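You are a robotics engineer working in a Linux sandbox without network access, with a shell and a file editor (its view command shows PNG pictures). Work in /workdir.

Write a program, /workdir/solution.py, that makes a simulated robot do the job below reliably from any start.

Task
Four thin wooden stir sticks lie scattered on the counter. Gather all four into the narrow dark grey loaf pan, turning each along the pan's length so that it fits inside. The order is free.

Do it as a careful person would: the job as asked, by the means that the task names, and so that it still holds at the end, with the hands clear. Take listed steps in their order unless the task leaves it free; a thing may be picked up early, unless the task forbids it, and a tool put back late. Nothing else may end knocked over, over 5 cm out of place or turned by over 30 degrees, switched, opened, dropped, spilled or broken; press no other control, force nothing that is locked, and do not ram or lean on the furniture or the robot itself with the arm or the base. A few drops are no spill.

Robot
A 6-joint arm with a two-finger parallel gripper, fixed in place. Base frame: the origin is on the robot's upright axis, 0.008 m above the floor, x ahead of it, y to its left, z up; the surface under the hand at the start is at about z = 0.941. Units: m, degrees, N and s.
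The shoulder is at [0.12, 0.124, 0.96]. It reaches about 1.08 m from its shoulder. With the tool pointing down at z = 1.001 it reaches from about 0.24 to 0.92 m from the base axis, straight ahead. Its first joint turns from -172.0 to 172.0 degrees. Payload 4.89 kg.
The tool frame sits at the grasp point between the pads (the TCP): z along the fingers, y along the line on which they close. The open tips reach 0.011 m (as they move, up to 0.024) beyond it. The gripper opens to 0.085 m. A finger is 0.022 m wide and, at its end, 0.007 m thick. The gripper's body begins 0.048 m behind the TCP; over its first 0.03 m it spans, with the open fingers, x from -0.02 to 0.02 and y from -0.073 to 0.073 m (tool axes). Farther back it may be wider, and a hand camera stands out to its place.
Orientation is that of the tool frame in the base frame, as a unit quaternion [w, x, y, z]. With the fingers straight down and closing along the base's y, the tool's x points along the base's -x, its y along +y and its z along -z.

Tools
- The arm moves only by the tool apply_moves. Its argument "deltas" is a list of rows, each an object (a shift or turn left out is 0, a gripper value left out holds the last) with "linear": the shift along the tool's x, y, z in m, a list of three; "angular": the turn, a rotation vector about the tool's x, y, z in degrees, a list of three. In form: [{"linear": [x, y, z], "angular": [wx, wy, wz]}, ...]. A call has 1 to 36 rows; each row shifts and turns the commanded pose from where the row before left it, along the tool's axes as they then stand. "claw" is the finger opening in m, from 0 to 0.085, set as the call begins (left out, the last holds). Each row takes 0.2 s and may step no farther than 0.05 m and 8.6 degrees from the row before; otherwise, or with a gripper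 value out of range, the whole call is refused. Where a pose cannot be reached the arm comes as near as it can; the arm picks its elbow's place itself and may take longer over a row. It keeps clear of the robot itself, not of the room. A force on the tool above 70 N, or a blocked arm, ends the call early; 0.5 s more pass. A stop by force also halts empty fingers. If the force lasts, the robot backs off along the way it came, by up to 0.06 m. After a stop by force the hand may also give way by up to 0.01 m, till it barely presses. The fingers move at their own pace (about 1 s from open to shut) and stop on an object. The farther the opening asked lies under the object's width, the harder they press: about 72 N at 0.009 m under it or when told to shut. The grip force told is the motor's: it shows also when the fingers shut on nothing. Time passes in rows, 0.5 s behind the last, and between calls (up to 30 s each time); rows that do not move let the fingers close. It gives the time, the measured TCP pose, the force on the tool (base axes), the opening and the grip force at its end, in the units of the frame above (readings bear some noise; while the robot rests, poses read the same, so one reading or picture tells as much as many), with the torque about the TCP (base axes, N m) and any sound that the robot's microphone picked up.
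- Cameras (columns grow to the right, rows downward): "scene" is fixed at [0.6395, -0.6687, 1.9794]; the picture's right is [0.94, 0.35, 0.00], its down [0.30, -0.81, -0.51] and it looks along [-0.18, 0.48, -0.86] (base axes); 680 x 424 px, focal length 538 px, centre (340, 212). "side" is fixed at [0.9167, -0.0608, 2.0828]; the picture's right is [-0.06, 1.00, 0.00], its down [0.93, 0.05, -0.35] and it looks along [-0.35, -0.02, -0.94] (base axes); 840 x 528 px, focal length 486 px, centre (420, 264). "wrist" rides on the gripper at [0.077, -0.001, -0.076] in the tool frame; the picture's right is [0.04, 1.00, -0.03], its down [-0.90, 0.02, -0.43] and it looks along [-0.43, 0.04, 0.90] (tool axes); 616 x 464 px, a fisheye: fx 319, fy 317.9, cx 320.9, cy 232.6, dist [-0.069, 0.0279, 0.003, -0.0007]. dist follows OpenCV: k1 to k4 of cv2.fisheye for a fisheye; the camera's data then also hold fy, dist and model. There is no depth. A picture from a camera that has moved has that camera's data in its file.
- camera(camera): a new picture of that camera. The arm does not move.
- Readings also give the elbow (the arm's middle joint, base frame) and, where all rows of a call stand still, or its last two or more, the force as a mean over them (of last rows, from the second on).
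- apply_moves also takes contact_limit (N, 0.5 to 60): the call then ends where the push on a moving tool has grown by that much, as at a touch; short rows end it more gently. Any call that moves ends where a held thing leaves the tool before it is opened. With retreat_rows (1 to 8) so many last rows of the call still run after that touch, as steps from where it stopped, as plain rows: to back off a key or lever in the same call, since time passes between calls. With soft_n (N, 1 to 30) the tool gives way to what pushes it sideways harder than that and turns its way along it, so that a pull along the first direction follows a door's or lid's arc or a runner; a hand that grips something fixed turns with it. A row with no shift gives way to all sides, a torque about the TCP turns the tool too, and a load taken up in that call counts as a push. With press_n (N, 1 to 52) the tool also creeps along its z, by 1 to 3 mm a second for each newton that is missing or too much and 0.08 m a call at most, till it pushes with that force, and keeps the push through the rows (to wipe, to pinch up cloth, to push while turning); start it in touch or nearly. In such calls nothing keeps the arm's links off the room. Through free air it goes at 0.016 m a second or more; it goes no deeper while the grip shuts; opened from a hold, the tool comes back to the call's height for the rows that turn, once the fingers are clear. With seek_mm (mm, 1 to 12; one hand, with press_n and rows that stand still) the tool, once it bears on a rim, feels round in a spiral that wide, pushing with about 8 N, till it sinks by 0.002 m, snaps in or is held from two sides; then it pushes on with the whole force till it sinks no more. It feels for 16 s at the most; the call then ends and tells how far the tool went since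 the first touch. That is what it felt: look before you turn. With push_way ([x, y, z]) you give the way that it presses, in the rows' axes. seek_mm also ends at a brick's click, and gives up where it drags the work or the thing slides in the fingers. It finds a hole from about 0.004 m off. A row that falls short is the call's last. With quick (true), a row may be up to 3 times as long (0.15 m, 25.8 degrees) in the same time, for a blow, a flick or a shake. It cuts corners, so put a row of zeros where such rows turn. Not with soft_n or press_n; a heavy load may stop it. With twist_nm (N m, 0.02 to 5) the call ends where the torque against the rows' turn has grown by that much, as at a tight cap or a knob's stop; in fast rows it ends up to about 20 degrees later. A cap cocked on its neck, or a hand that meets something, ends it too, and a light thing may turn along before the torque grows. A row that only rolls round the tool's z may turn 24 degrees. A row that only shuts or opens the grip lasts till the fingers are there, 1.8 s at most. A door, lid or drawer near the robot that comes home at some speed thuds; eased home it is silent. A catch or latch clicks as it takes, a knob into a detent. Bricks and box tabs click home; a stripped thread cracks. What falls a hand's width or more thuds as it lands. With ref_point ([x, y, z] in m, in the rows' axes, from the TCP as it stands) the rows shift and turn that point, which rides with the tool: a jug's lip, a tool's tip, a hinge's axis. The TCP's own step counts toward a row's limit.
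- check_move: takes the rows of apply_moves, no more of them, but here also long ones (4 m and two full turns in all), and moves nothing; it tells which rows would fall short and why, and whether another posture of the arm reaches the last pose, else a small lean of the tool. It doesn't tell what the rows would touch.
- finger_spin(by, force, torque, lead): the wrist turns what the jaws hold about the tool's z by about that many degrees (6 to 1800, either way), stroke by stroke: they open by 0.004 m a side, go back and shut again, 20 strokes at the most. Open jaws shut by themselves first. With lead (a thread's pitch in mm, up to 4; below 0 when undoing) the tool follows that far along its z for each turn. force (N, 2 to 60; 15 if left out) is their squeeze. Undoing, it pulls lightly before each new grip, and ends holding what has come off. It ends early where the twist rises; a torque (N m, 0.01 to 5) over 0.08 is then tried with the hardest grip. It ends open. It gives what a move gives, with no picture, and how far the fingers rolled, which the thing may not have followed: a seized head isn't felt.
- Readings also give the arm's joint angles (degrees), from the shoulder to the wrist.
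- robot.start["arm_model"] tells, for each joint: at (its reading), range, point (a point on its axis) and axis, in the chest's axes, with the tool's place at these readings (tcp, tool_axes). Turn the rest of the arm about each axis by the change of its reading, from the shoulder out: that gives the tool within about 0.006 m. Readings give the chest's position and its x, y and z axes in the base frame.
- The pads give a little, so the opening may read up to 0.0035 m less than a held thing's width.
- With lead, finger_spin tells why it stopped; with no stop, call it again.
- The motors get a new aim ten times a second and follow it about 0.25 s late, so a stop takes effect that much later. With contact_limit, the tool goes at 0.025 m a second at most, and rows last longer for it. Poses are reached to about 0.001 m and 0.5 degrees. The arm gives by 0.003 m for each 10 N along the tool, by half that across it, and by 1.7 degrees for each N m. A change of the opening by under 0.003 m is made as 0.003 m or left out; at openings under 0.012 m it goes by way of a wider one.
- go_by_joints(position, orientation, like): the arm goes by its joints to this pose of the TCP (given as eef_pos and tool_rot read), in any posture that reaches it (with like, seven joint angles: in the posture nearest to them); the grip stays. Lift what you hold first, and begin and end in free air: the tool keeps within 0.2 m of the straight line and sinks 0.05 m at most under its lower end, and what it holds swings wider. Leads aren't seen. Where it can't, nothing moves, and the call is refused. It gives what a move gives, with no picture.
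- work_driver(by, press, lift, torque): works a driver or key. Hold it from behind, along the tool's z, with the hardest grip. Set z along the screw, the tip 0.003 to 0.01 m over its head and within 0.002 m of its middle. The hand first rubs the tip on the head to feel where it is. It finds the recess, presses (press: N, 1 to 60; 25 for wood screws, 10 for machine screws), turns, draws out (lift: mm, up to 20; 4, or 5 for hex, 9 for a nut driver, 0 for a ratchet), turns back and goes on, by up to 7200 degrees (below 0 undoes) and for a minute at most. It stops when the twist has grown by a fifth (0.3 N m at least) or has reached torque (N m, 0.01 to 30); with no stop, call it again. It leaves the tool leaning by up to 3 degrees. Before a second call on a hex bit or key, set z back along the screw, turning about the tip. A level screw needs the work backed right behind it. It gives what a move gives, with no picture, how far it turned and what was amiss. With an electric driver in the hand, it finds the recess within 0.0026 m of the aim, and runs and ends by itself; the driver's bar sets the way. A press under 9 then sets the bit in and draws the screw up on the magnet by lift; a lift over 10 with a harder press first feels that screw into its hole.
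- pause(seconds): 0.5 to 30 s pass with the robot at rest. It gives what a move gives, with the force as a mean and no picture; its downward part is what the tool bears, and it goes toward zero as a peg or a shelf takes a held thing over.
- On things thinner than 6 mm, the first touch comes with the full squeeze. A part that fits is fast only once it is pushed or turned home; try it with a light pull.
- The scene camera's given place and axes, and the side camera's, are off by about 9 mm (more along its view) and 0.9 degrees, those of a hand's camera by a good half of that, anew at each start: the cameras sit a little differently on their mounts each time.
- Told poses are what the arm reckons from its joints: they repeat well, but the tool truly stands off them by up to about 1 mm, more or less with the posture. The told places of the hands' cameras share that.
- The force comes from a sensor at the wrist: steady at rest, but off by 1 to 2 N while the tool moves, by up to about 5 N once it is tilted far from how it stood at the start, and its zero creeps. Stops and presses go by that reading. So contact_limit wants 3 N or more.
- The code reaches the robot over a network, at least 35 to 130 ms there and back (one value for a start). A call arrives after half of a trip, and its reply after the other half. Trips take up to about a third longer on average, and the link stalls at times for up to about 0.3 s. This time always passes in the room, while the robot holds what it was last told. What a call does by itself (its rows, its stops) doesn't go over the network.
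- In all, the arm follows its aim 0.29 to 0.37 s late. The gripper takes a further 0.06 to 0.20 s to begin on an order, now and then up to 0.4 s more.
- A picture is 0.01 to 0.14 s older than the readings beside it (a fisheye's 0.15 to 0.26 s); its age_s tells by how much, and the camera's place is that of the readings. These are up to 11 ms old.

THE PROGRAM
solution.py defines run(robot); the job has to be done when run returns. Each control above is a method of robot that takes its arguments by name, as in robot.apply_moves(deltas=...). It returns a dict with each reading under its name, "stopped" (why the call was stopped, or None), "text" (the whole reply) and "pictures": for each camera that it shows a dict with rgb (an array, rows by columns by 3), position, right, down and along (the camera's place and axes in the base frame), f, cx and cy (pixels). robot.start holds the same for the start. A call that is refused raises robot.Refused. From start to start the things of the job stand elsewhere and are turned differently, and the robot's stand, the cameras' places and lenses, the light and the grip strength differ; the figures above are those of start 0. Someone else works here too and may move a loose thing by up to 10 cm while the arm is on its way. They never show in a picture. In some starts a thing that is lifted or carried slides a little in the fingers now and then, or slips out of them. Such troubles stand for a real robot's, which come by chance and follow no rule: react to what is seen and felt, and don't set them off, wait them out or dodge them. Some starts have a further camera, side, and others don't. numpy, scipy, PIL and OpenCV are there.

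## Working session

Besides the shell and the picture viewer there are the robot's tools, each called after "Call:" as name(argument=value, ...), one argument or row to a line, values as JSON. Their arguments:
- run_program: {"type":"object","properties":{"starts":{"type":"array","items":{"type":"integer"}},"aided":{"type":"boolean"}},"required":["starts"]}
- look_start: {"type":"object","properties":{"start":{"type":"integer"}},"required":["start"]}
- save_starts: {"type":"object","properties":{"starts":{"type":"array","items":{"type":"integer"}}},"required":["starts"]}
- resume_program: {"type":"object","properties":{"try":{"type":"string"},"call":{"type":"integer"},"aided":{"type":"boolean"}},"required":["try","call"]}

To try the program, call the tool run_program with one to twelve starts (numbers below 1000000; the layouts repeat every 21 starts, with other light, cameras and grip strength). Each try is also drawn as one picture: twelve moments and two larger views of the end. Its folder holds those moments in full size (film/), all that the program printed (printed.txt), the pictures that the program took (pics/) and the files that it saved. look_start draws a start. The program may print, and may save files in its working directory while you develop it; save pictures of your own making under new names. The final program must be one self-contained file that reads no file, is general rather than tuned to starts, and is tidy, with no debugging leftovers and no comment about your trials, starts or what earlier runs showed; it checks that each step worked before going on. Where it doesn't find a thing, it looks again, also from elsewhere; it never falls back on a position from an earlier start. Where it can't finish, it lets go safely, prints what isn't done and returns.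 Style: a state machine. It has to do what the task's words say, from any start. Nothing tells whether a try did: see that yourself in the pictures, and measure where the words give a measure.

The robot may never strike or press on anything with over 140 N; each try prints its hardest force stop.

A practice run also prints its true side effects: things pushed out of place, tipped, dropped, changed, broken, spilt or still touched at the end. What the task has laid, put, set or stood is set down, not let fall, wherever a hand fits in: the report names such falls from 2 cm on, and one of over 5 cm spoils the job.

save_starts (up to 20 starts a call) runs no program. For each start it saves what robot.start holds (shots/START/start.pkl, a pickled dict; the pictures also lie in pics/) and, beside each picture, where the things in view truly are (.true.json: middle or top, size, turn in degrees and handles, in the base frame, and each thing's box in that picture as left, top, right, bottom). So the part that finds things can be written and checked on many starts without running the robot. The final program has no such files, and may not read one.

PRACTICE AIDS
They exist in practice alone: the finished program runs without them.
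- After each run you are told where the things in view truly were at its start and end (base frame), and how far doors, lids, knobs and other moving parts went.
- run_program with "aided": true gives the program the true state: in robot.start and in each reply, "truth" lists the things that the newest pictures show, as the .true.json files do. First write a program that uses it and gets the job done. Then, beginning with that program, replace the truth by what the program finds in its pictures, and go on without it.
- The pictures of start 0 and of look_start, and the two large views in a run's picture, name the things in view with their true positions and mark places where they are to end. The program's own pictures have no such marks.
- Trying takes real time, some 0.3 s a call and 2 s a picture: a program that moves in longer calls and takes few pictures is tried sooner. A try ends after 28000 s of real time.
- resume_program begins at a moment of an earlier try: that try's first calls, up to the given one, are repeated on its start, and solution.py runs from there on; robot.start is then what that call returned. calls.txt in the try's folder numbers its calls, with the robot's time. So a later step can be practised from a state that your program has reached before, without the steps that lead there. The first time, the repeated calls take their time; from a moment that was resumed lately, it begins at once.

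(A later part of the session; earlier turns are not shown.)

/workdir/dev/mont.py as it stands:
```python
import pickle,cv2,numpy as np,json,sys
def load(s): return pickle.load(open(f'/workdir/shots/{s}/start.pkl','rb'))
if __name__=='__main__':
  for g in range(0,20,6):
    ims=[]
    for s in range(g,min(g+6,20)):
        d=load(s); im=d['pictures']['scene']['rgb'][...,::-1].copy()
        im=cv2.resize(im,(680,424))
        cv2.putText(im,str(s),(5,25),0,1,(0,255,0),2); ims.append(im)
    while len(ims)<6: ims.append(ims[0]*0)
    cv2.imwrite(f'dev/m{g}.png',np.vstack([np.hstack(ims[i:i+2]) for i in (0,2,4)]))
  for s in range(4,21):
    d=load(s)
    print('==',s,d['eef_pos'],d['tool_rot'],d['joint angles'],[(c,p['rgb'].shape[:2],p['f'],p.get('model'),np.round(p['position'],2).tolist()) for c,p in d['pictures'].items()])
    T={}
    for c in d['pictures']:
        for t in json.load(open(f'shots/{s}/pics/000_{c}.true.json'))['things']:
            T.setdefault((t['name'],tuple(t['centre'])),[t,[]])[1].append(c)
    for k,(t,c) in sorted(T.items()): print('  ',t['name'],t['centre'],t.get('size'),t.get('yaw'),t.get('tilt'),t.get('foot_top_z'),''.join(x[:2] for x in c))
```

View /workdir/dev/m.png

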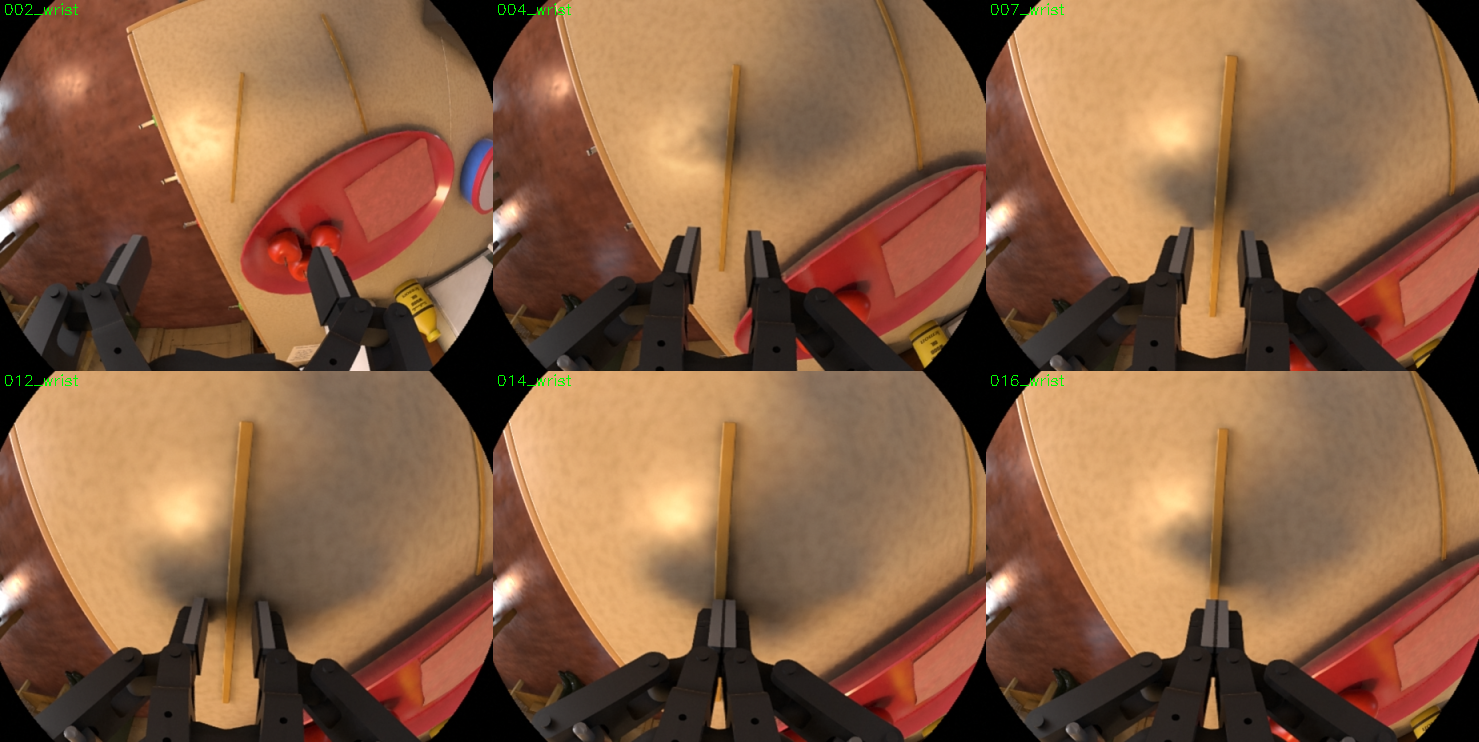

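```bash
cd /workdir; cat > dev/probe_head.py <<'E'
import numpy as np, pickle, time
from scipy.spatial.transform import Rotation as Rot

def Rof(q): return Rot.from_quat([q[1],q[2],q[3],q[0]]).as_matrix()
def down(a):
    a=np.radians(a); x=np.array([np.cos(a),np.sin(a),0]); z=np.array([0,0,-1.]); return np.c_[x,np.cross(z,x),z]
def run(robot):
    S={'p':np.array(robot.start['eef_pos']),'R':Rof(robot.start['tool_rot'])}
    def move(tag,p,R=None,step=0.04,hold=0,**kw):
        R=S['R'] if R is None else R
        p=np.array(p,float); rv=Rot.from_matrix(S['R'].T@R).as_rotvec()
        n=int(max(1,np.ceil(np.linalg.norm(p-S['p'])/step),np.ceil(np.degrees(np.linalg.norm(rv))/8)))
        rows=[];Rc=S['R']
        for i in range(n):
            rows.append({'linear':(Rc.T@(p-S['p'])/n).tolist(),'angular':np.degrees(rv/n).tolist()}); Rc=Rc@Rot.from_rotvec(rv/n).as_matrix()
        rows+=[{'linear':[0,0,0]}]*hold
        r=robot.apply_moves(deltas=rows,**kw)
        S['p'],S['R']=p,R
        if tag: print(' ',tag,'cz %.4f'%p[2],r['eef_pos'],r['ft_force'],r['gripper_width'],r['grasp_force'],(r['stopped'] or '')[:45])
        if r['stopped']: S['p'],S['R']=np.array(r['eef_pos']),Rof(r['tool_rot'])
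        return r
    def cam(c='wrist'): return robot.camera(camera=c)
    things=robot.start['truth']
    pan=[t for t in things if t['name']=='loaf pan'][0]
    st=sorted([t for t in things if t['name']=='stir stick'],key=lambda t:t['centre'][1])
    z0=pan['foot_top_z'][0]; pc=np.array(pan['centre']); pa=pan['yaw']+90
    if np.cos(np.radians(pa))>0: pa+=180
    def near(p):
        T=[t for t in cam()['truth'] if t['name']=='stir stick']
        t=min(T,key=lambda t:np.linalg.norm(np.array(t['centre'])-p)); print('     stick',t['centre'],t['yaw'],t['tilt'],t['foot_top_z']); return t
E
cat dev/probe_head.py - > solution.py <<'E'
    s=st[0]; c=np.array(s['centre']); a=s['yaw']+90
    if np.cos(np.radians(a))>0: a+=180
    move('',[c[0],c[1],z0+.3],down(a),claw=0.02)
    move('',[c[0],c[1],z0+.032])
    r=move('touch',[c[0],c[1],z0+.01],step=0.001,contact_limit=4)
    zt=r['eef_pos'][2]
    for dz,claw in [(0,0.005),(0,0.004),(0,0.003),(0,0.002),(0,0),(-.001,0.004),(-.001,0.002),(-.001,0),(.001,0.004)]:
        print(dz,claw)
        move('',[c[0],c[1],zt+dz],down(a),step=0.005)
        move('close',S['p'],claw=claw)
        move('lift',S['p']+[0,0,0.015],step=0.005,hold=3)
        near(S['p'])
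        move('',[c[0],c[1],zt+.001],step=0.005)
        move('',S['p'],claw=0.02)
E
```

```text
(no output)
```

Call:
run_program(
  starts=[12,6,3],
  aided=true,
)

```text
start 12: the program ran to its end; ended at 76 s after 57 calls; force stops 0; side effects: the hand isn't clear of stir stick; picture: runs/004_start12/film.png
truly, at the start (base frame, m): stir stick middle [0.812, 0.185, 0.851], turned -12.0 degrees; loaf pan middle [0.568, -0.009, 0.882], turned 113.0 degrees; stir stick middle [0.441, -0.266, 0.851], turned 58.0 degrees; stir stick middle [0.365, -0.443, 0.851], turned 29.0 degrees; stir stick middle [0.729, 0.057, 0.851], turned 46.0 degrees; tin lid middle [0.857, -0.16, 0.906], turned -36.0 degrees; napkin middle [0.654, -0.352, 0.854], its own corners [[0.549, -0.411, 0.854], [0.686, -0.465, 0.854], [0.754, -0.295, 0.859], [0.619, -0.242, 0.859]], 100% lying open
truly, at the end (base frame, m): stir stick middle [0.812, 0.185, 0.851], turned -12.0 degrees; loaf pan middle [0.568, -0.009, 0.882], turned 113.0 degrees; stir stick middle [0.441, -0.266, 0.851], turned 58.0 degrees; stir stick middle [0.365, -0.443, 0.851], turned 29.0 degrees; stir stick middle [0.729, 0.057, 0.851], turned 46.0 degrees; tomato middle [0.526, -0.546, 0.875], turned -38.0 degrees; tomato middle [0.579, -0.495, 0.877], turned -40.0 degrees; tomato middle [0.581, -0.559, 0.877], turned -40.0 degrees; serving platter middle [0.616, -0.434, 0.865], turned -26.0 degrees; napkin middle [0.654, -0.352, 0.854], its own corners [[0.549, -0.411, 0.854], [0.686, -0.465, 0.854], [0.754, -0.295, 0.859], [0.619, -0.242, 0.859]], 100% lying open
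  touch cz 0.8600 [0.3645, -0.4428, 0.873] [0.2, -0.7, 1.1] 0.0203 0.0 stopped in row 11: the force on the tool chan
0 0.005
  close cz 0.8730 [0.3653, -0.4431, 0.8733] [0.1, -1.1, 0.9] 0.0059 3.1 
  lift cz 0.8880 [0.3653, -0.4429, 0.8878] [0.4, -0.5, 0.1] 0.0059 3.2 
     stick [0.365, -0.443, 0.866] 29.0 90 [0.864, 0.867]
0 0.004
  close cz 0.8730 [0.3655, -0.443, 0.8735] [0.3, -0.4, 0.4] 0.0059 28.6 
  lift cz 0.8880 [0.3656, -0.443, 0.8883] [1.0, -0.9, -0.5] 0.0059 28.7 
     stick [0.365, -0.443, 0.866] 29.0 90 [0.864, 0.867]
0 0.003
  close cz 0.8730 [0.3656, -0.443, 0.8736] [1.2, -0.6, 0.2] 0.0059 28.6 
  lift cz 0.8880 [0.3655, -0.4433, 0.8878] [-0.1, -0.4, -0.1] 0.0059 28.8 
     stick [0.365, -0.444, 0.866] 29.0 90 [0.864, 0.867]
0 0.002
  close cz 0.8730 [0.3656, -0.4435, 0.8737] [0.3, -0.4, 0.5] 0.0059 28.7 
  lift cz 0.8880 [0.3654, -0.4435, 0.8884] [0.0, -0.4, -0.3] 0.0059 28.7 
     stick [0.365, -0.444, 0.866] 29.0 90 [0.864, 0.867]
0 0
  close cz 0.8730 [0.3655, -0.4436, 0.8739] [0.2, -0.1, 0.5] 0.0059 28.0 
  lift cz 0.8880 [0.3655, -0.4433, 0.8885] [0.5, -0.2, -0.1] 0.0059 28.4 
     stick [0.365, -0.443, 0.866] 29.0 90 [0.864, 0.868]
-0.001 0.004
  close cz 0.8720 [0.3655, -0.443, 0.8733] [1.2, -1.2, 3.3] 0.0059 28.7 
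  lift cz 0.8870 [0.3651, -0.4429, 0.8876] [0.6, -0.7, -0.4] 0.0059 28.9 
     stick [0.365, -0.443, 0.865] 29.0 90 [0.864, 0.867]
-0.001 0.002
  close cz 0.8720 [0.3651, -0.4432, 0.8733] [0.3, -0.6, 0.1] 0.0059 28.7 
  lift cz 0.8870 [0.3653, -0.4429, 0.8879] [-0.3, -0.8, 0.2] 0.0059 28.7 
     stick [0.365, -0.443, 0.866] 29.0 90 [0.864, 0.867]
-0.001 0
  close cz 0.8720 [0.3654, -0.4431, 0.8732] [0.0, -0.1, -0.1] 0.0059 28.4 
  lift cz 0.8870 [0.3653, -0.4429, 0.8885] [0.0, -0.6, -0.1] 0.0059 29.0 
     stick [0.365, -0.443, 0.866] 29.0 90 [0.865, 0.868]
0.001 0.004
  close cz 0.8740 [0.3658, -0.4433, 0.8758] [0.2, -0.8, 1.2] 0.0 20.3 
  lift cz 0.8890 [0.3655, -0.443, 0.8849] [1.0, 0.1, 0.6] 0.0038 0.1 stopped in row 3: the held thing left the too
     stick [0.365, -0.443, 0.851] 29.0 90 [0.85, 0.853]

start 6: the program ran to its end; ended at 72 s after 57 calls; force stops 0; side effects: the hand isn't clear of stir stick; picture: runs/004_start6/film.png
truly, at the start (base frame, m): stir stick middle [0.8, 0.163, 0.844], turned -4.0 degrees; loaf pan middle [0.491, -0.077, 0.875], turned 164.0 degrees; stir stick middle [0.476, -0.25, 0.844], turned 74.0 degrees; stir stick middle [0.326, -0.393, 0.844], turned 5.0 degrees; stir stick middle [0.738, 0.062, 0.844], turned 34.0 degrees
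truly, at the end (base frame, m): stir stick middle [0.8, 0.163, 0.844], turned -4.0 degrees; loaf pan middle [0.491, -0.077, 0.875], turned 164.0 degrees; stir stick middle [0.476, -0.25, 0.844], turned 74.0 degrees; stir stick middle [0.327, -0.399, 0.844], turned 5.0 degrees; stir stick middle [0.738, 0.062, 0.844], turned 34.0 degrees; tomato middle [0.511, -0.533, 0.868], turned -39.0 degrees; tomato middle [0.565, -0.482, 0.87], turned -41.0 degrees; serving platter middle [0.602, -0.422, 0.858], turned -27.0 degrees; tomato middle [0.566, -0.546, 0.87], turned -41.0 degrees; napkin middle [0.642, -0.341, 0.847], its own corners [[0.536, -0.397, 0.847], [0.67, -0.454, 0.847], [0.742, -0.288, 0.851], [0.609, -0.232, 0.848]], 100% lying open
  touch cz 0.8530 [0.3267, -0.3935, 0.8668] [-0.3, 1.3, 0.9] 0.0204 0.0 stopped in row 11: the force on the tool chan
0 0.005
  close cz 0.8668 [0.3256, -0.3933, 0.8668] [0.1, 1.5, 0.9] 0.0053 6.4 
  lift cz 0.8818 [0.3257, -0.3929, 0.8819] [-0.5, 0.4, -0.6] 0.0053 6.2 
     stick [0.326, -0.393, 0.859] 5.0 90 [0.858, 0.86]
0 0.004
  close cz 0.8668 [0.3258, -0.3934, 0.869] [-0.2, 0.7, 5.0] 0.004 0.1 
  lift cz 0.8818 [0.3253, -0.3931, 0.882] [0.4, 0.7, -0.5] 0.004 0.0 
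     stick [0.325, -0.396, 0.844] 5.0 90 [0.843, 0.845]
0 0.003
  close cz 0.8668 [0.3254, -0.393, 0.869] [-0.4, 0.8, 5.2] 0.0 59.9 
  lift cz 0.8818 [0.3252, -0.3929, 0.8774] [-0.3, 0.0, 0.3] 0.0021 0.2 stopped in row 3: the held thing left the too
     stick [0.327, -0.396, 0.844] 5.0 90 [0.843, 0.845]
0 0.002
  close cz 0.8668 [0.3265, -0.3935, 0.8691] [0.1, 0.8, 5.0] 0.0021 0.0 
  lift cz 0.8818 [0.3267, -0.3933, 0.8819] [-0.3, 0.7, -0.4] 0.0021 0.1 
     stick [0.329, -0.398, 0.844] 5.0 90 [0.843, 0.845]
0 0
  close cz 0.8668 [0.3266, -0.3934, 0.8688] [0.4, 0.5, 5.4] 0.0 67.7 
  lift cz 0.8818 [0.3262, -0.3933, 0.8773] [0.3, 1.1, -0.8] 0.0 62.0 stopped in row 3: the held thing left the too
     stick [0.328, -0.398, 0.844] 5.0 90 [0.843, 0.845]
-0.001 0.004
  close cz 0.8658 [0.3263, -0.3935, 0.8688] [1.2, -0.1, 7.3] 0.004 0.0 
  lift cz 0.8808 [0.3257, -0.3929, 0.881] [0.3, 1.2, -0.8] 0.004 0.0 
     stick [0.329, -0.398, 0.844] 5.0 90 [0.843, 0.845]
-0.001 0.002
  close cz 0.8658 [0.3259, -0.3934, 0.869] [-0.2, 1.2, 6.1] 0.0021 0.0 
  lift cz 0.8808 [0.326, -0.3927, 0.8817] [1.0, 0.5, -0.8] 0.0021 0.0 
     stick [0.329, -0.398, 0.844] 5.0 90 [0.843, 0.845]
-0.001 0
  close cz 0.8658 [0.3262, -0.3931, 0.869] [-0.4, 1.5, 6.3] 0.0 67.5 
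  lift cz 0.8808 [0.3263, -0.393, 0.878] [-0.1, 0.8, -0.2] 0.0 58.3 stopped in row 4: the held thing left the too
     stick [0.326, -0.399, 0.844] 5.0 90 [0.843, 0.845]
0.001 0.004
  close cz 0.8678 [0.3262, -0.3934, 0.8691] [-0.5, 0.8, 2.4] 0.0 5.5 
  lift cz 0.8828 [0.3263, -0.3932, 0.8781] [-0.9, 0.7, -0.6] 0.004 0.1 stopped in row 3: the held thing left the too
     stick [0.327, -0.399, 0.844] 5.0 90 [0.843, 0.845]

start 3: the program ran to its end; ended at 71 s after 57 calls; force stops 0; side effects: the hand isn't clear of stir stick; picture: runs/004_start3/film.png
truly, at the start (base frame, m): stir stick middle [0.836, 0.084, 0.972], turned -20.0 degrees; loaf pan middle [0.514, -0.079, 1.008], turned 70.0 degrees; stir stick middle [0.367, -0.357, 0.972], turned 55.0 degrees; stir stick middle [0.234, -0.498, 0.972], turned 6.0 degrees; stir stick middle [0.761, -0.045, 0.972], turned 25.0 degrees
truly, at the end (base frame, m): stir stick middle [0.836, 0.084, 0.972], turned -20.0 degrees; loaf pan middle [0.514, -0.079, 1.008], turned 70.0 degrees; stir stick middle [0.367, -0.357, 0.972], turned 55.0 degrees; stir stick middle [0.235, -0.499, 0.972], turned 6.0 degrees; stir stick middle [0.761, -0.045, 0.972], turned 25.0 degrees; tomato middle [0.415, -0.671, 0.999], turned -46.0 degrees; tomato middle [0.484, -0.62, 1.002], turned -47.0 degrees; serving platter middle [0.534, -0.556, 0.988], turned -33.0 degrees; tomato middle [0.476, -0.693, 1.001], turned -47.0 degrees; napkin middle [0.59, -0.469, 0.975], its own corners [[0.462, -0.521, 0.975], [0.61, -0.602, 0.975], [0.711, -0.42, 0.981], [0.566, -0.339, 0.979]], 100% lying open
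  touch cz 0.9800 [0.2329, -0.4984, 0.9946] [-0.4, 0.1, 0.7] 0.0204 0.0 stopped in row 10: the force on the tool chan
0 0.005
  close cz 0.9946 [0.2335, -0.4974, 0.9951] [-0.3, 0.3, 0.3] 0.0068 38.7 
  lift cz 1.0096 [0.2336, -0.4978, 1.0095] [0.2, 0.4, -0.4] 0.0068 38.0 
     stick [0.234, -0.498, 0.986] 6.0 90 [0.985, 0.988]
0 0.004
  close cz 0.9946 [0.2337, -0.4977, 0.9949] [-0.2, 0.0, 0.0] 0.0068 38.3 
  lift cz 1.0096 [0.2339, -0.4979, 1.0101] [-0.2, -0.2, -0.3] 0.0068 38.5 
     stick [0.234, -0.499, 0.987] 6.0 90 [0.986, 0.989]
0 0.003
  close cz 0.9946 [0.2339, -0.4979, 0.995] [-0.5, 0.0, 0.2] 0.0068 41.1 
  lift cz 1.0096 [0.2338, -0.4982, 1.0102] [0.3, 0.3, -0.1] 0.0068 41.1 
     stick [0.234, -0.499, 0.987] 6.0 90 [0.985, 0.989]
0 0.002
  close cz 0.9946 [0.2337, -0.4978, 0.9949] [-0.2, 0.4, 0.0] 0.0068 40.7 
  lift cz 1.0096 [0.2337, -0.498, 1.0101] [0.3, 0.1, -0.4] 0.0068 40.7 
     stick [0.234, -0.499, 0.987] 6.0 90 [0.985, 0.989]
0 0
  close cz 0.9946 [0.2336, -0.4983, 0.995] [-0.5, -0.1, 0.2] 0.0068 41.3 
  lift cz 1.0096 [0.2342, -0.4977, 1.0102] [0.1, 0.4, -0.1] 0.0068 41.2 
     stick [0.234, -0.498, 0.987] 6.0 90 [0.985, 0.989]
-0.001 0.004
  close cz 0.9936 [0.2341, -0.498, 0.9948] [0.1, 0.1, 2.9] 0.0068 37.9 
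  lift cz 1.0086 [0.2343, -0.4979, 1.009] [0.1, -0.1, -0.4] 0.0068 37.7 
     stick [0.234, -0.499, 0.986] 6.0 90 [0.984, 0.988]
-0.001 0.002
  close cz 0.9936 [0.2339, -0.4978, 0.9946] [-0.1, -0.1, 3.2] 0.0068 37.7 
  lift cz 1.0086 [0.2341, -0.4979, 1.01] [0.1, 0.4, -0.2] 0.0068 22.9 
     stick [0.234, -0.499, 0.987] 6.0 90 [0.985, 0.988]
-0.001 0
  close cz 0.9936 [0.2339, -0.498, 0.9951] [0.1, 0.6, 0.2] 0.0068 40.3 
  lift cz 1.0086 [0.234, -0.498, 1.0093] [0.0, 0.3, 0.1] 0.0068 40.9 
     stick [0.234, -0.499, 0.986] 6.0 90 [0.985, 0.988]
0.001 0.004
  close cz 0.9956 [0.2339, -0.4983, 0.9977] [-0.5, 0.2, 2.9] 0.0 32.0 
  lift cz 1.0106 [0.2336, -0.497, 1.0087] [-0.1, 0.4, -0.4] 0.004 0.2 stopped in row 3: the held thing left the too
     stick [0.234, -0.499, 0.972] 6.0 90 [0.97, 0.974]
```

```bash
cd /workdir; sed -i "s/^def run(robot):/LOG=open('log.txt','w')\ndef print(*a): LOG.write(' '.join(map(str,a))+'\\\\n'); LOG.flush()\ndef run(robot):/" dev/probe_head.py
cat dev/probe_head.py - > solution.py <<'E'
    s=st[0]; c=np.array(s['centre']); a=s['yaw']+90
    if np.cos(np.radians(a))>0: a+=180
    w=s['size'][2]*0.031
    move('',[c[0],c[1],z0+.3],down(a),claw=0.02)
    tests=[(0,u,0,0,0,1) for u in (0,.0003,.0006,.0009,.0012,.002)]+[(-.001,u,0,0,0,1) for u in (.0006,.0012,.002)]+[(-.002,.002,0,0,0,1),(-.001,.0006,.004,0,0,0)]
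    tests+=[(-.001,.0006,0,r,p,1) for r,p in ((4,0),(8,0),(0,5),(0,12))]
    for dz,u,off,roll,pitch,two in tests:
        print('dz',dz,'under',u,'claw %.4f'%(w-u),'off',off,'roll',roll,'pitch',pitch)
        R=down(a)@Rot.from_euler('xy',[roll,pitch],degrees=True).as_matrix()
        p=np.array([c[0],c[1],z0])-R[:,2]*0.023+R[:,1]*off
        move('',p+[0,0,0.007],R)
        r=move('touch',p-[0,0,.005],step=0.001,contact_limit=4); p=S['p'].copy()
        move('pre',p+[0,0,dz],claw=0.0095 if two else 0.02)
        move('close',S['p'],claw=w-u)
        move('lift',S['p']+[0,0,0.015],step=0.005,hold=3)
        t=near(S['p']); c=np.array(t['centre'])
        move('',p+[0,0,.001],step=0.005)
        move('',S['p'],claw=0.02)
E
```

```text
(no output)
```

Call:
run_program(
  starts=[6,16,3],
  aided=true,
)

```text
start 6: the program ran to its end; ended at 164 s after 121 calls; force stops 1, the hardest at 70 N; side effects: the hand isn't clear of stir stick; picture: runs/005_start6/film.png
truly, at the start (base frame, m): stir stick middle [0.8, 0.163, 0.844], turned -4.0 degrees; loaf pan middle [0.491, -0.077, 0.875], turned 164.0 degrees; stir stick middle [0.476, -0.25, 0.844], turned 74.0 degrees; stir stick middle [0.326, -0.393, 0.844], turned 5.0 degrees; stir stick middle [0.738, 0.062, 0.844], turned 34.0 degrees
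truly, at the end (base frame, m): stir stick middle [0.8, 0.163, 0.844], turned -4.0 degrees; loaf pan middle [0.491, -0.077, 0.875], turned 164.0 degrees; stir stick middle [0.476, -0.25, 0.844], turned 74.0 degrees; stir stick middle [0.342, -0.395, 0.844], turned 5.0 degrees; stir stick middle [0.738, 0.062, 0.844], turned 34.0 degrees; tomato middle [0.511, -0.533, 0.868], turned -39.0 degrees; tomato middle [0.565, -0.482, 0.87], turned -41.0 degrees; serving platter middle [0.602, -0.422, 0.858], turned -27.0 degrees; tomato middle [0.566, -0.546, 0.87], turned -41.0 degrees; napkin middle [0.642, -0.341, 0.847], its own corners [[0.536, -0.397, 0.847], [0.67, -0.454, 0.847], [0.742, -0.288, 0.851], [0.609, -0.232, 0.848]], 100% lying open

start 16: the program ran to its end; ended at 172 s after 121 calls; force stops 0; side effects: the hand isn't clear of stir stick; picture: runs/005_start16/film.png
truly, at the start (base frame, m): stir stick middle [0.819, 0.028, 0.876], turned -2.0 degrees; loaf pan middle [0.613, -0.129, 0.908], turned 33.0 degrees; stir stick middle [0.347, -0.351, 0.876], turned 47.0 degrees; stir stick middle [0.239, -0.502, 0.876], turned 15.0 degrees; stir stick middle [0.725, -0.119, 0.876], turned 27.0 degrees; butter dish cover middle [0.852, -0.128, 0.921], turned -56.0 degrees; butter middle [0.852, -0.128, 0.894], turned -56.0 degrees
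truly, at the end (base frame, m): stir stick middle [0.819, 0.028, 0.876], turned -2.0 degrees; loaf pan middle [0.613, -0.129, 0.908], turned 33.0 degrees; stir stick middle [0.347, -0.351, 0.876], turned 47.0 degrees; stir stick middle [0.239, -0.502, 0.876], turned 15.0 degrees; stir stick middle [0.725, -0.119, 0.876], turned 27.0 degrees; tomato middle [0.389, -0.675, 0.9], turned -50.0 degrees; measuring cup middle [0.169, -0.659, 0.741], turned -142.0 degrees; measuring cup middle [0.096, -0.568, 0.731], turned -142.0 degrees; tomato middle [0.454, -0.634, 0.903], turned -52.0 degrees; serving platter middle [0.504, -0.579, 0.89], turned -38.0 degrees; tomato middle [0.442, -0.699, 0.902], turned -52.0 degrees; napkin middle [0.56, -0.504, 0.879], its own corners [[0.442, -0.542, 0.879], [0.569, -0.625, 0.879], [0.673, -0.467, 0.885], [0.547, -0.385, 0.881]], 100% lying open

start 3: the program ran to its end; ended at 163 s after 121 calls; force stops 0; side effects: the hand isn't clear of stir stick; picture: runs/005_start3/film.png
truly, at the start (base frame, m): stir stick middle [0.836, 0.084, 0.972], turned -20.0 degrees; loaf pan middle [0.514, -0.079, 1.008], turned 70.0 degrees; stir stick middle [0.367, -0.357, 0.972], turned 55.0 degrees; stir stick middle [0.234, -0.498, 0.972], turned 6.0 degrees; stir stick middle [0.761, -0.045, 0.972], turned 25.0 degrees
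truly, at the end (base frame, m): stir stick middle [0.836, 0.084, 0.972], turned -20.0 degrees; loaf pan middle [0.514, -0.079, 1.008], turned 70.0 degrees; stir stick middle [0.367, -0.357, 0.972], turned 55.0 degrees; stir stick middle [0.238, -0.501, 0.974], turned -137.0 degrees; stir stick middle [0.761, -0.045, 0.972], turned 25.0 degrees; tomato middle [0.415, -0.671, 0.999], turned -46.0 degrees; tomato middle [0.484, -0.62, 1.002], turned -47.0 degrees; serving platter middle [0.534, -0.556, 0.988], turned -33.0 degrees; tomato middle [0.476, -0.693, 1.001], turned -47.0 degrees; napkin middle [0.59, -0.469, 0.975], its own corners [[0.462, -0.521, 0.975], [0.61, -0.602, 0.975], [0.711, -0.42, 0.981], [0.566, -0.339, 0.979]], 100% lying open
```

```bash
cd /workdir; cat > dev/sumgrip.py <<'E'
import re,sys
for f in sys.argv[1:]:
    print(f)
    for blk in open(f).read().split('dz ')[1:]:
        L=blk.strip().split('\n'); o=L[0]+' |'
        for l in L[1:]:
            n=re.findall(r'-?\d+\.?\d*',l)
            if 'stick' in l: o+=' S z=%s yaw %s t%s'%(n[2],n[3],n[4])
            else: o+=' %s z%s F%s w%s g%s%s|'%(l.split()[0][0],n[3][1:],n[6],n[7][1:],n[8],' LEFT' if 'held' in l else '') if l.split()[0] in('close','lift') else ' %s z%s F%s|'%(l.split()[0][0],n[3][1:],n[6])
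        print(o)
E
python3 dev/sumgrip.py runs/005_start*/log.txt
```

```text
runs/005_start16/log.txt
0 under 0 claw 0.0054 off 0 roll 0 pitch 0 | t z.8978 F-0.2| p z.8979 F-0.1| c z.8979 F-0.5 w.006 g0.0| l z.912 F0.0 w.006 g0.2| S z=0.876 yaw 15.0 t90
0 under 0.0003 claw 0.0051 off 0 roll 0 pitch 0 | t z.8977 F0.9| p z.8978 F1.1| c z.8978 F0.4 w.0053 g3.8| l z.9123 F-1.4 w.0053 g3.8| S z=0.89 yaw 15.0 t90
0 under 0.0006 claw 0.0048 off 0 roll 0 pitch 0 | t z.8977 F-0.1| p z.8978 F0.0| c z.8979 F-0.3 w.0053 g52.4| l z.9125 F-0.2 w.0053 g52.7| S z=0.89 yaw 15.0 t90
0 under 0.0009 claw 0.0045 off 0 roll 0 pitch 0 | t z.8977 F0.5| p z.8978 F0.2| c z.8979 F0.1 w.0053 g53.1| l z.9121 F0.3 w.0053 g52.9| S z=0.89 yaw 15.0 t90
0 under 0.0012 claw 0.0042 off 0 roll 0 pitch 0 | t z.8977 F0.2| p z.8978 F0.5| c z.8978 F-0.2 w.0053 g20.6| l z.9123 F-0.4 w.0053 g19.7| S z=0.89 yaw 15.0 t90
0 under 0.002 claw 0.0034 off 0 roll 0 pitch 0 | t z.8977 F0.3| p z.8978 F0.1| c z.8978 F-0.3 w.0053 g31.9| l z.9121 F-1.0 w.0053 g31.7| S z=0.89 yaw 15.0 t90
-0.001 under 0.0006 claw 0.0048 off 0 roll 0 pitch 0 | t z.8978 F0.7| p z.8979 F3.3| c z.8979 F3.1 w.0053 g53.2| l z.9114 F-0.5 w.0053 g52.8| S z=0.889 yaw 15.0 t90
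-0.001 under 0.0012 claw 0.0042 off 0 roll 0 pitch 0 | t z.8975 F0.1| p z.8977 F2.4| c z.8976 F2.3 w.0053 g20.9| l z.9121 F-0.9 w.0053 g20.9| S z=0.89 yaw 15.0 t90
-0.001 under 0.002 claw 0.0034 off 0 roll 0 pitch 0 | t z.8976 F0.1| p z.8978 F2.9| c z.8977 F2.5 w.0053 g33.2| l z.911 F-0.2 w.0053 g32.6| S z=0.889 yaw 15.0 t90
-0.002 under 0.002 claw 0.0034 off 0 roll 0 pitch 0 | t z.8975 F0.5| p z.8977 F5.6| c z.8976 F5.0 w.0053 g33.1| l z.91 F-0.4 w.0053 g32.7| S z=0.888 yaw 15.0 t90
-0.001 under 0.0006 claw 0.0048 off 0.004 roll 0 pitch 0 | t z.8977 F1.8| p z.8977 F3.8| c z.8979 F4.8 w.0053 g52.9| l z.9116 F-0.6 w.0053 g53.0| S z=0.889 yaw 15.0 t90
-0.001 under 0.0006 claw 0.0048 off 0 roll 4 pitch 0 | t z.8986 F0.4| p z.8984 F2.6| c z.8998 F5.7 w.0 g45.6| l z.9078 F-0.4 w.0039 g0.6 LEFT| S z=0.876 yaw 15.0 t90
-0.001 under 0.0006 claw 0.0048 off 0 roll 8 pitch 0 | t z.8993 F0.1| p z.8988 F1.2| c z.8996 F4.4 w.0053 g0.0| l z.9137 F-1.0 w.0053 g0.1| S z=0.876 yaw 15.0 t90
-0.001 under 0.0006 claw 0.0048 off 0 roll 0 pitch 5 | t z.8985 F-0.1| p z.8986 F3.2| c z.9005 F8.2 w.0 g45.7| l z.9098 F-0.6 w.0039 g0.1 LEFT| S z=0.876 yaw 15.0 t90
-0.001 under 0.0006 claw 0.0048 off 0 roll 0 pitch 12 | t z.8994 F-0.9| p z.8995 F2.2| c z.8994 F2.1 w.0053 g20.5| l z.9132 F-1.1 w.0053 g20.8| S z=0.889 yaw 15.0 t90
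runs/005_start3/log.txt
0 under 0 claw 0.0067 off 0 roll 0 pitch 0 | t z.9946 F0.8| p z.9948 F0.9| c z.995 F0.5 w.0072 g0.2| l z.0093 F-0.3 w.0072 g0.2| S z=0.972 yaw 6.0 t90
0 under 0.0003 claw 0.0064 off 0 roll 0 pitch 0 | t z.9947 F0.9| p z.9949 F0.6| c z.9949 F0.2 w.0072 g0.1| l z.0095 F-0.2 w.0072 g0.1| S z=0.972 yaw 6.0 t90
0 under 0.0006 claw 0.0061 off 0 roll 0 pitch 0 | t z.9949 F0.1| p z.995 F0.5| c z.9951 F-0.1 w.0068 g4.3| l z.0095 F-0.1 w.0068 g4.1| S z=0.986 yaw 6.0 t90
0 under 0.0009 claw 0.0058 off 0 roll 0 pitch 0 | t z.9948 F0.4| p z.995 F0.5| c z.995 F-0.1 w.0068 g1.3| l z.0092 F-0.2 w.0068 g0.9| S z=0.986 yaw 6.0 t90
0 under 0.0012 claw 0.0055 off 0 roll 0 pitch 0 | t z.9949 F0.4| p z.995 F0.4| c z.995 F0.0 w.0068 g36.3| l z.0092 F-0.5 w.0068 g35.9| S z=0.986 yaw 6.0 t90
0 under 0.002 claw 0.0047 off 0 roll 0 pitch 0 | t z.9948 F0.1| p z.9949 F0.2| c z.9949 F0.1 w.0068 g37.5| l z.0095 F-0.3 w.0068 g37.2| S z=0.987 yaw 6.0 t90
-0.001 under 0.0006 claw 0.0061 off 0 roll 0 pitch 0 | t z.9949 F0.4| p z.995 F2.8| c z.995 F2.8 w.0068 g4.1| l z.0084 F-0.1 w.0068 g4.2| S z=0.985 yaw 6.0 t90
-0.001 under 0.0012 claw 0.0055 off 0 roll 0 pitch 0 | t z.9947 F0.3| p z.9949 F3.0| c z.9949 F3.4 w.0068 g4.4| l z.0083 F-0.1 w.0068 g4.1| S z=0.985 yaw 6.0 t90
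-0.001 under 0.002 claw 0.0047 off 0 roll 0 pitch 0 | t z.9946 F0.5| p z.9948 F3.2| c z.9948 F2.6 w.0068 g17.1| l z.0083 F-0.2 w.0068 g17.1| S z=0.985 yaw 6.0 t90
-0.002 under 0.002 claw 0.0047 off 0 roll 0 pitch 0 | t z.9947 F0.6| p z.9948 F5.3| c z.9947 F5.0 w.0068 g37.0| l z.0077 F0.1 w.0068 g18.3| S z=0.985 yaw 6.0 t90
-0.001 under 0.0006 claw 0.0061 off 0.004 roll 0 pitch 0 | t z.9947 F0.4| p z.9947 F2.5| c z.9948 F3.2 w.0068 g3.9| l z.0083 F-0.2 w.0068 g4.4| S z=0.985 yaw 6.0 t90
-0.001 under 0.0006 claw 0.0061 off 0 roll 4 pitch 0 | t z.9958 F0.7| p z.9956 F2.7| c z.9955 F2.6 w.0068 g1.6| l z.009 F-0.3 w.0068 g2.5| S z=0.985 yaw 6.0 t90
-0.001 under 0.0006 claw 0.0061 off 0 roll 8 pitch 0 | t z.9967 F0.2| p z.9961 F1.3| c z.9958 F2.2 w.0064 g0.0| l z.0104 F-0.2 w.0064 g0.1| S z=0.972 yaw 6.0 t90
-0.001 under 0.0006 claw 0.0061 off 0 roll 0 pitch 5 | t z.9956 F0.6| p z.9958 F2.9| c z.9955 F3.3 w.0108 g0.1| l z.0095 F0.0 w.0056 g0.0| S z=0.974 yaw 8.0 t90
-0.001 under 0.0006 claw 0.0061 off 0 roll 0 pitch 12 | t z.9967 F0.7| p z.9968 F3.0| c z.9968 F2.7 w.0064 g0.0| l z.0101 F0.1 w.0064 g0.1| S z=0.974 yaw -137.0 t90
runs/005_start6/log.txt
0 under 0 claw 0.0053 off 0 roll 0 pitch 0 | t z.8668 F0.3| p z.867 F0.7| c z.869 F7.7 w.0061 g0.0| l z.8812 F-0.7 w.0061 g0.1| S z=0.844 yaw 5.0 t90
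0 under 0.0003 claw 0.0050 off 0 roll 0 pitch 0 | t z.8668 F0.9| p z.867 F1.5| c z.867 F0.5 w.0053 g12.9| l z.8821 F-0.5 w.0053 g13.1| S z=0.859 yaw 5.0 t90
0 under 0.0006 claw 0.0047 off 0 roll 0 pitch 0 | t z.8669 F0.6| p z.8671 F1.0| c z.8671 F0.3 w.0053 g13.7| l z.8819 F-0.2 w.0053 g14.0| S z=0.859 yaw 5.0 t90
0 under 0.0009 claw 0.0044 off 0 roll 0 pitch 0 | t z.8668 F-0.3| p z.867 F-0.1| c z.867 F-0.5 w.0053 g13.3| l z.8818 F-0.9 w.0053 g13.4| S z=0.859 yaw 5.0 t90
0 under 0.0012 claw 0.0041 off 0 roll 0 pitch 0 | t z.8665 F0.3| p z.8667 F0.9| c z.8667 F0.1 w.0053 g13.3| l z.8818 F-1.3 w.0053 g13.8| S z=0.859 yaw 5.0 t90
0 under 0.002 claw 0.0033 off 0 roll 0 pitch 0 | t z.8668 F0.5| p z.867 F0.8| c z.867 F-0.1 w.0053 g29.0| l z.882 F-0.5 w.0053 g28.4| S z=0.859 yaw 5.0 t90
-0.001 under 0.0006 claw 0.0047 off 0 roll 0 pitch 0 | t z.8667 F-0.3| p z.8669 F2.4| c z.8668 F2.6 w.0053 g14.3| l z.8809 F-0.6 w.0053 g13.8| S z=0.858 yaw 5.0 t90
-0.001 under 0.0012 claw 0.0041 off 0 roll 0 pitch 0 | t z.8667 F0.1| p z.8669 F3.1| c z.8668 F2.6 w.0053 g14.9| l z.8806 F-1.2 w.0053 g14.6| S z=0.858 yaw 5.0 t90
-0.001 under 0.002 claw 0.0033 off 0 roll 0 pitch 0 | t z.8667 F0.1| p z.8669 F2.5| c z.8668 F2.6 w.0053 g29.6| l z.8806 F-0.8 w.0053 g29.3| S z=0.858 yaw 5.0 t90
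-0.002 under 0.002 claw 0.0033 off 0 roll 0 pitch 0 | t z.8668 F0.3| p z.867 F5.9| c z.8669 F5.3 w.0053 g30.6| l z.8799 F-0.1 w.0053 g31.2| S z=0.857 yaw 5.0 t90
-0.001 under 0.0006 claw 0.0047 off 0.004 roll 0 pitch 0 | t z.8667 F1.1| p z.8667 F3.3| c z.8669 F3.6 w.0053 g74.1| l z.8808 F-0.3 w.0053 g73.7| S z=0.858 yaw 5.0 t90
-0.001 under 0.0006 claw 0.0047 off 0 roll 4 pitch 0 | t z.8673 F0.3| p z.8674 F3.1| c z.8687 F7.9 w.0 g5.6| l z.8772 F-0.6 w.004 g0.0 LEFT| S z=0.844 yaw 5.0 t90
-0.001 under 0.0006 claw 0.0047 off 0 roll 8 pitch 0 | t z.8686 F0.5| p z.8681 F1.3| c z.8693 F5.5 w.004 g0.0| l z.8822 F0.3 w.004 g0.0| S z=0.844 yaw 5.0 t90
-0.001 under 0.0006 claw 0.0047 off 0 roll 0 pitch 5 | t z.8677 F0.4| p z.8679 F3.1| c z.8693 F5.8 w.0 g67.8| l z.878 F-0.3 w.0 g17.2 LEFT| S z=0.844 yaw 5.0 t90
-0.001 under 0.0006 claw 0.0047 off 0 roll 0 pitch 12 | t z.8685 F0.8| p z.8687 F3.8| c z.8686 F3.0 w.0053 g12.3| l z.8823 F-0.4 w.0053 g12.3| S z=0.858 yaw 5.0 t90
```

```bash
cd /workdir; cat > dev/hand.py <<'E'
from mont import *
from scipy.spatial.transform import Rotation as Rot
# orthographic-like crops of the hand, on the vertical plane through the tool axis facing the camera
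C=[]
for s in range(40):
    d=load(s)
    for c in ('scene','side'):
        p=d['pictures'][c]; t=np.array(d['eef_pos']); v=t+[0,0,.1]-p['position']
        def pr(P):
            q=P-p['position']; z=q@p['along']; return np.stack([q@p['right']/z*p['f']+p['cx'],q@p['down']/z*p['f']+p['cy']],-1)
        u=pr(t+[0,0,.22]); H,W=p['rgb'].shape[:2]
        if not(40<u[0]<W-40 and 0<u[1]<H): continue
        el=np.degrees(np.arcsin(-v[2]/np.linalg.norm(v))); az=np.degrees(np.arctan2(-v[1],-v[0]))
        r=np.array([v[1],-v[0],0]); r/=np.linalg.norm(r)
        a,b=np.meshgrid(np.arange(-.16,.16,.001),np.arange(.3,-.08,-.001))
        uv=pr(t+a[...,None]*r+b[...,None]*[0,0,1]).astype(np.float32)
        im=cv2.remap(p['rgb'][...,::-1],uv[...,0],uv[...,1],cv2.INTER_CUBIC); im=(255*(im/255)**.6).astype(np.uint8)
        for k in range(10,320,50): im[::4,k]=(0,255,0)
        for k in range(0,380,50): im[k,::4]=(0,255,0)
        cv2.putText(im,'%d az%d el%d'%(s,az,el),(3,372),0,.5,(255,255,255),1); C.append((el,az,im))
C.sort(key=lambda x:x[0]); C=C[:30]; C.sort(key=lambda x:x[1]); C=[C[i] for i in np.linspace(0,29,8).astype(int)]
cv2.imwrite('m.png',np.vstack([np.hstack([c[2] for c in C[i:i+4]]) for i in (0,4)]))
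P=[]
for s in range(40):
    d=load(s); p=d['pictures']['wrist']; q=d['tool_rot']; R=Rot.from_quat(q[1:]+q[:1]).as_matrix()
    P.append(np.r_[R.T@(p['position']-d['eef_pos']),R.T@p['along'],p['f'],p['cx'],p['cy']])
P=np.array(P); np.set_printoptions(suppress=True,precision=4); print(P.min(0),P.max(0),P.mean(0),P.std(0),sep='\n')
E
cd dev; python3 hand.py; python3 -c "
import cv2,numpy as np
im=cv2.imread('/workdir/runs/003_start12/pics/039_wrist.png')[40:400,170:430]; im2=cv2.imread('/workdir/runs/003_start12/pics/027_wrist.png')[0:360,150:450]
im=np.hstack([im,im2]);im=(255*(im/255)**.55).astype(np.uint8);cv2.imwrite('m2.png',cv2.resize(im,None,fx=2,fy=2,interpolation=cv2.INTER_CUBIC))"
```

```text
[  0.0743  -0.0068  -0.0822  -0.4948  -0.0694   0.8684 275.2    293.5
 218.1   ]
[  0.0867   0.0055  -0.0749  -0.3623   0.0689   0.9319 333.1    326.5
 244.7   ]
[  0.0803  -0.0018  -0.0786  -0.4203  -0.0035   0.9054 306.0475 308.5225
 230.9275]
[ 0.0027  0.0035  0.0021  0.0395  0.0417  0.0187 12.8721  8.7691  6.9217]
```

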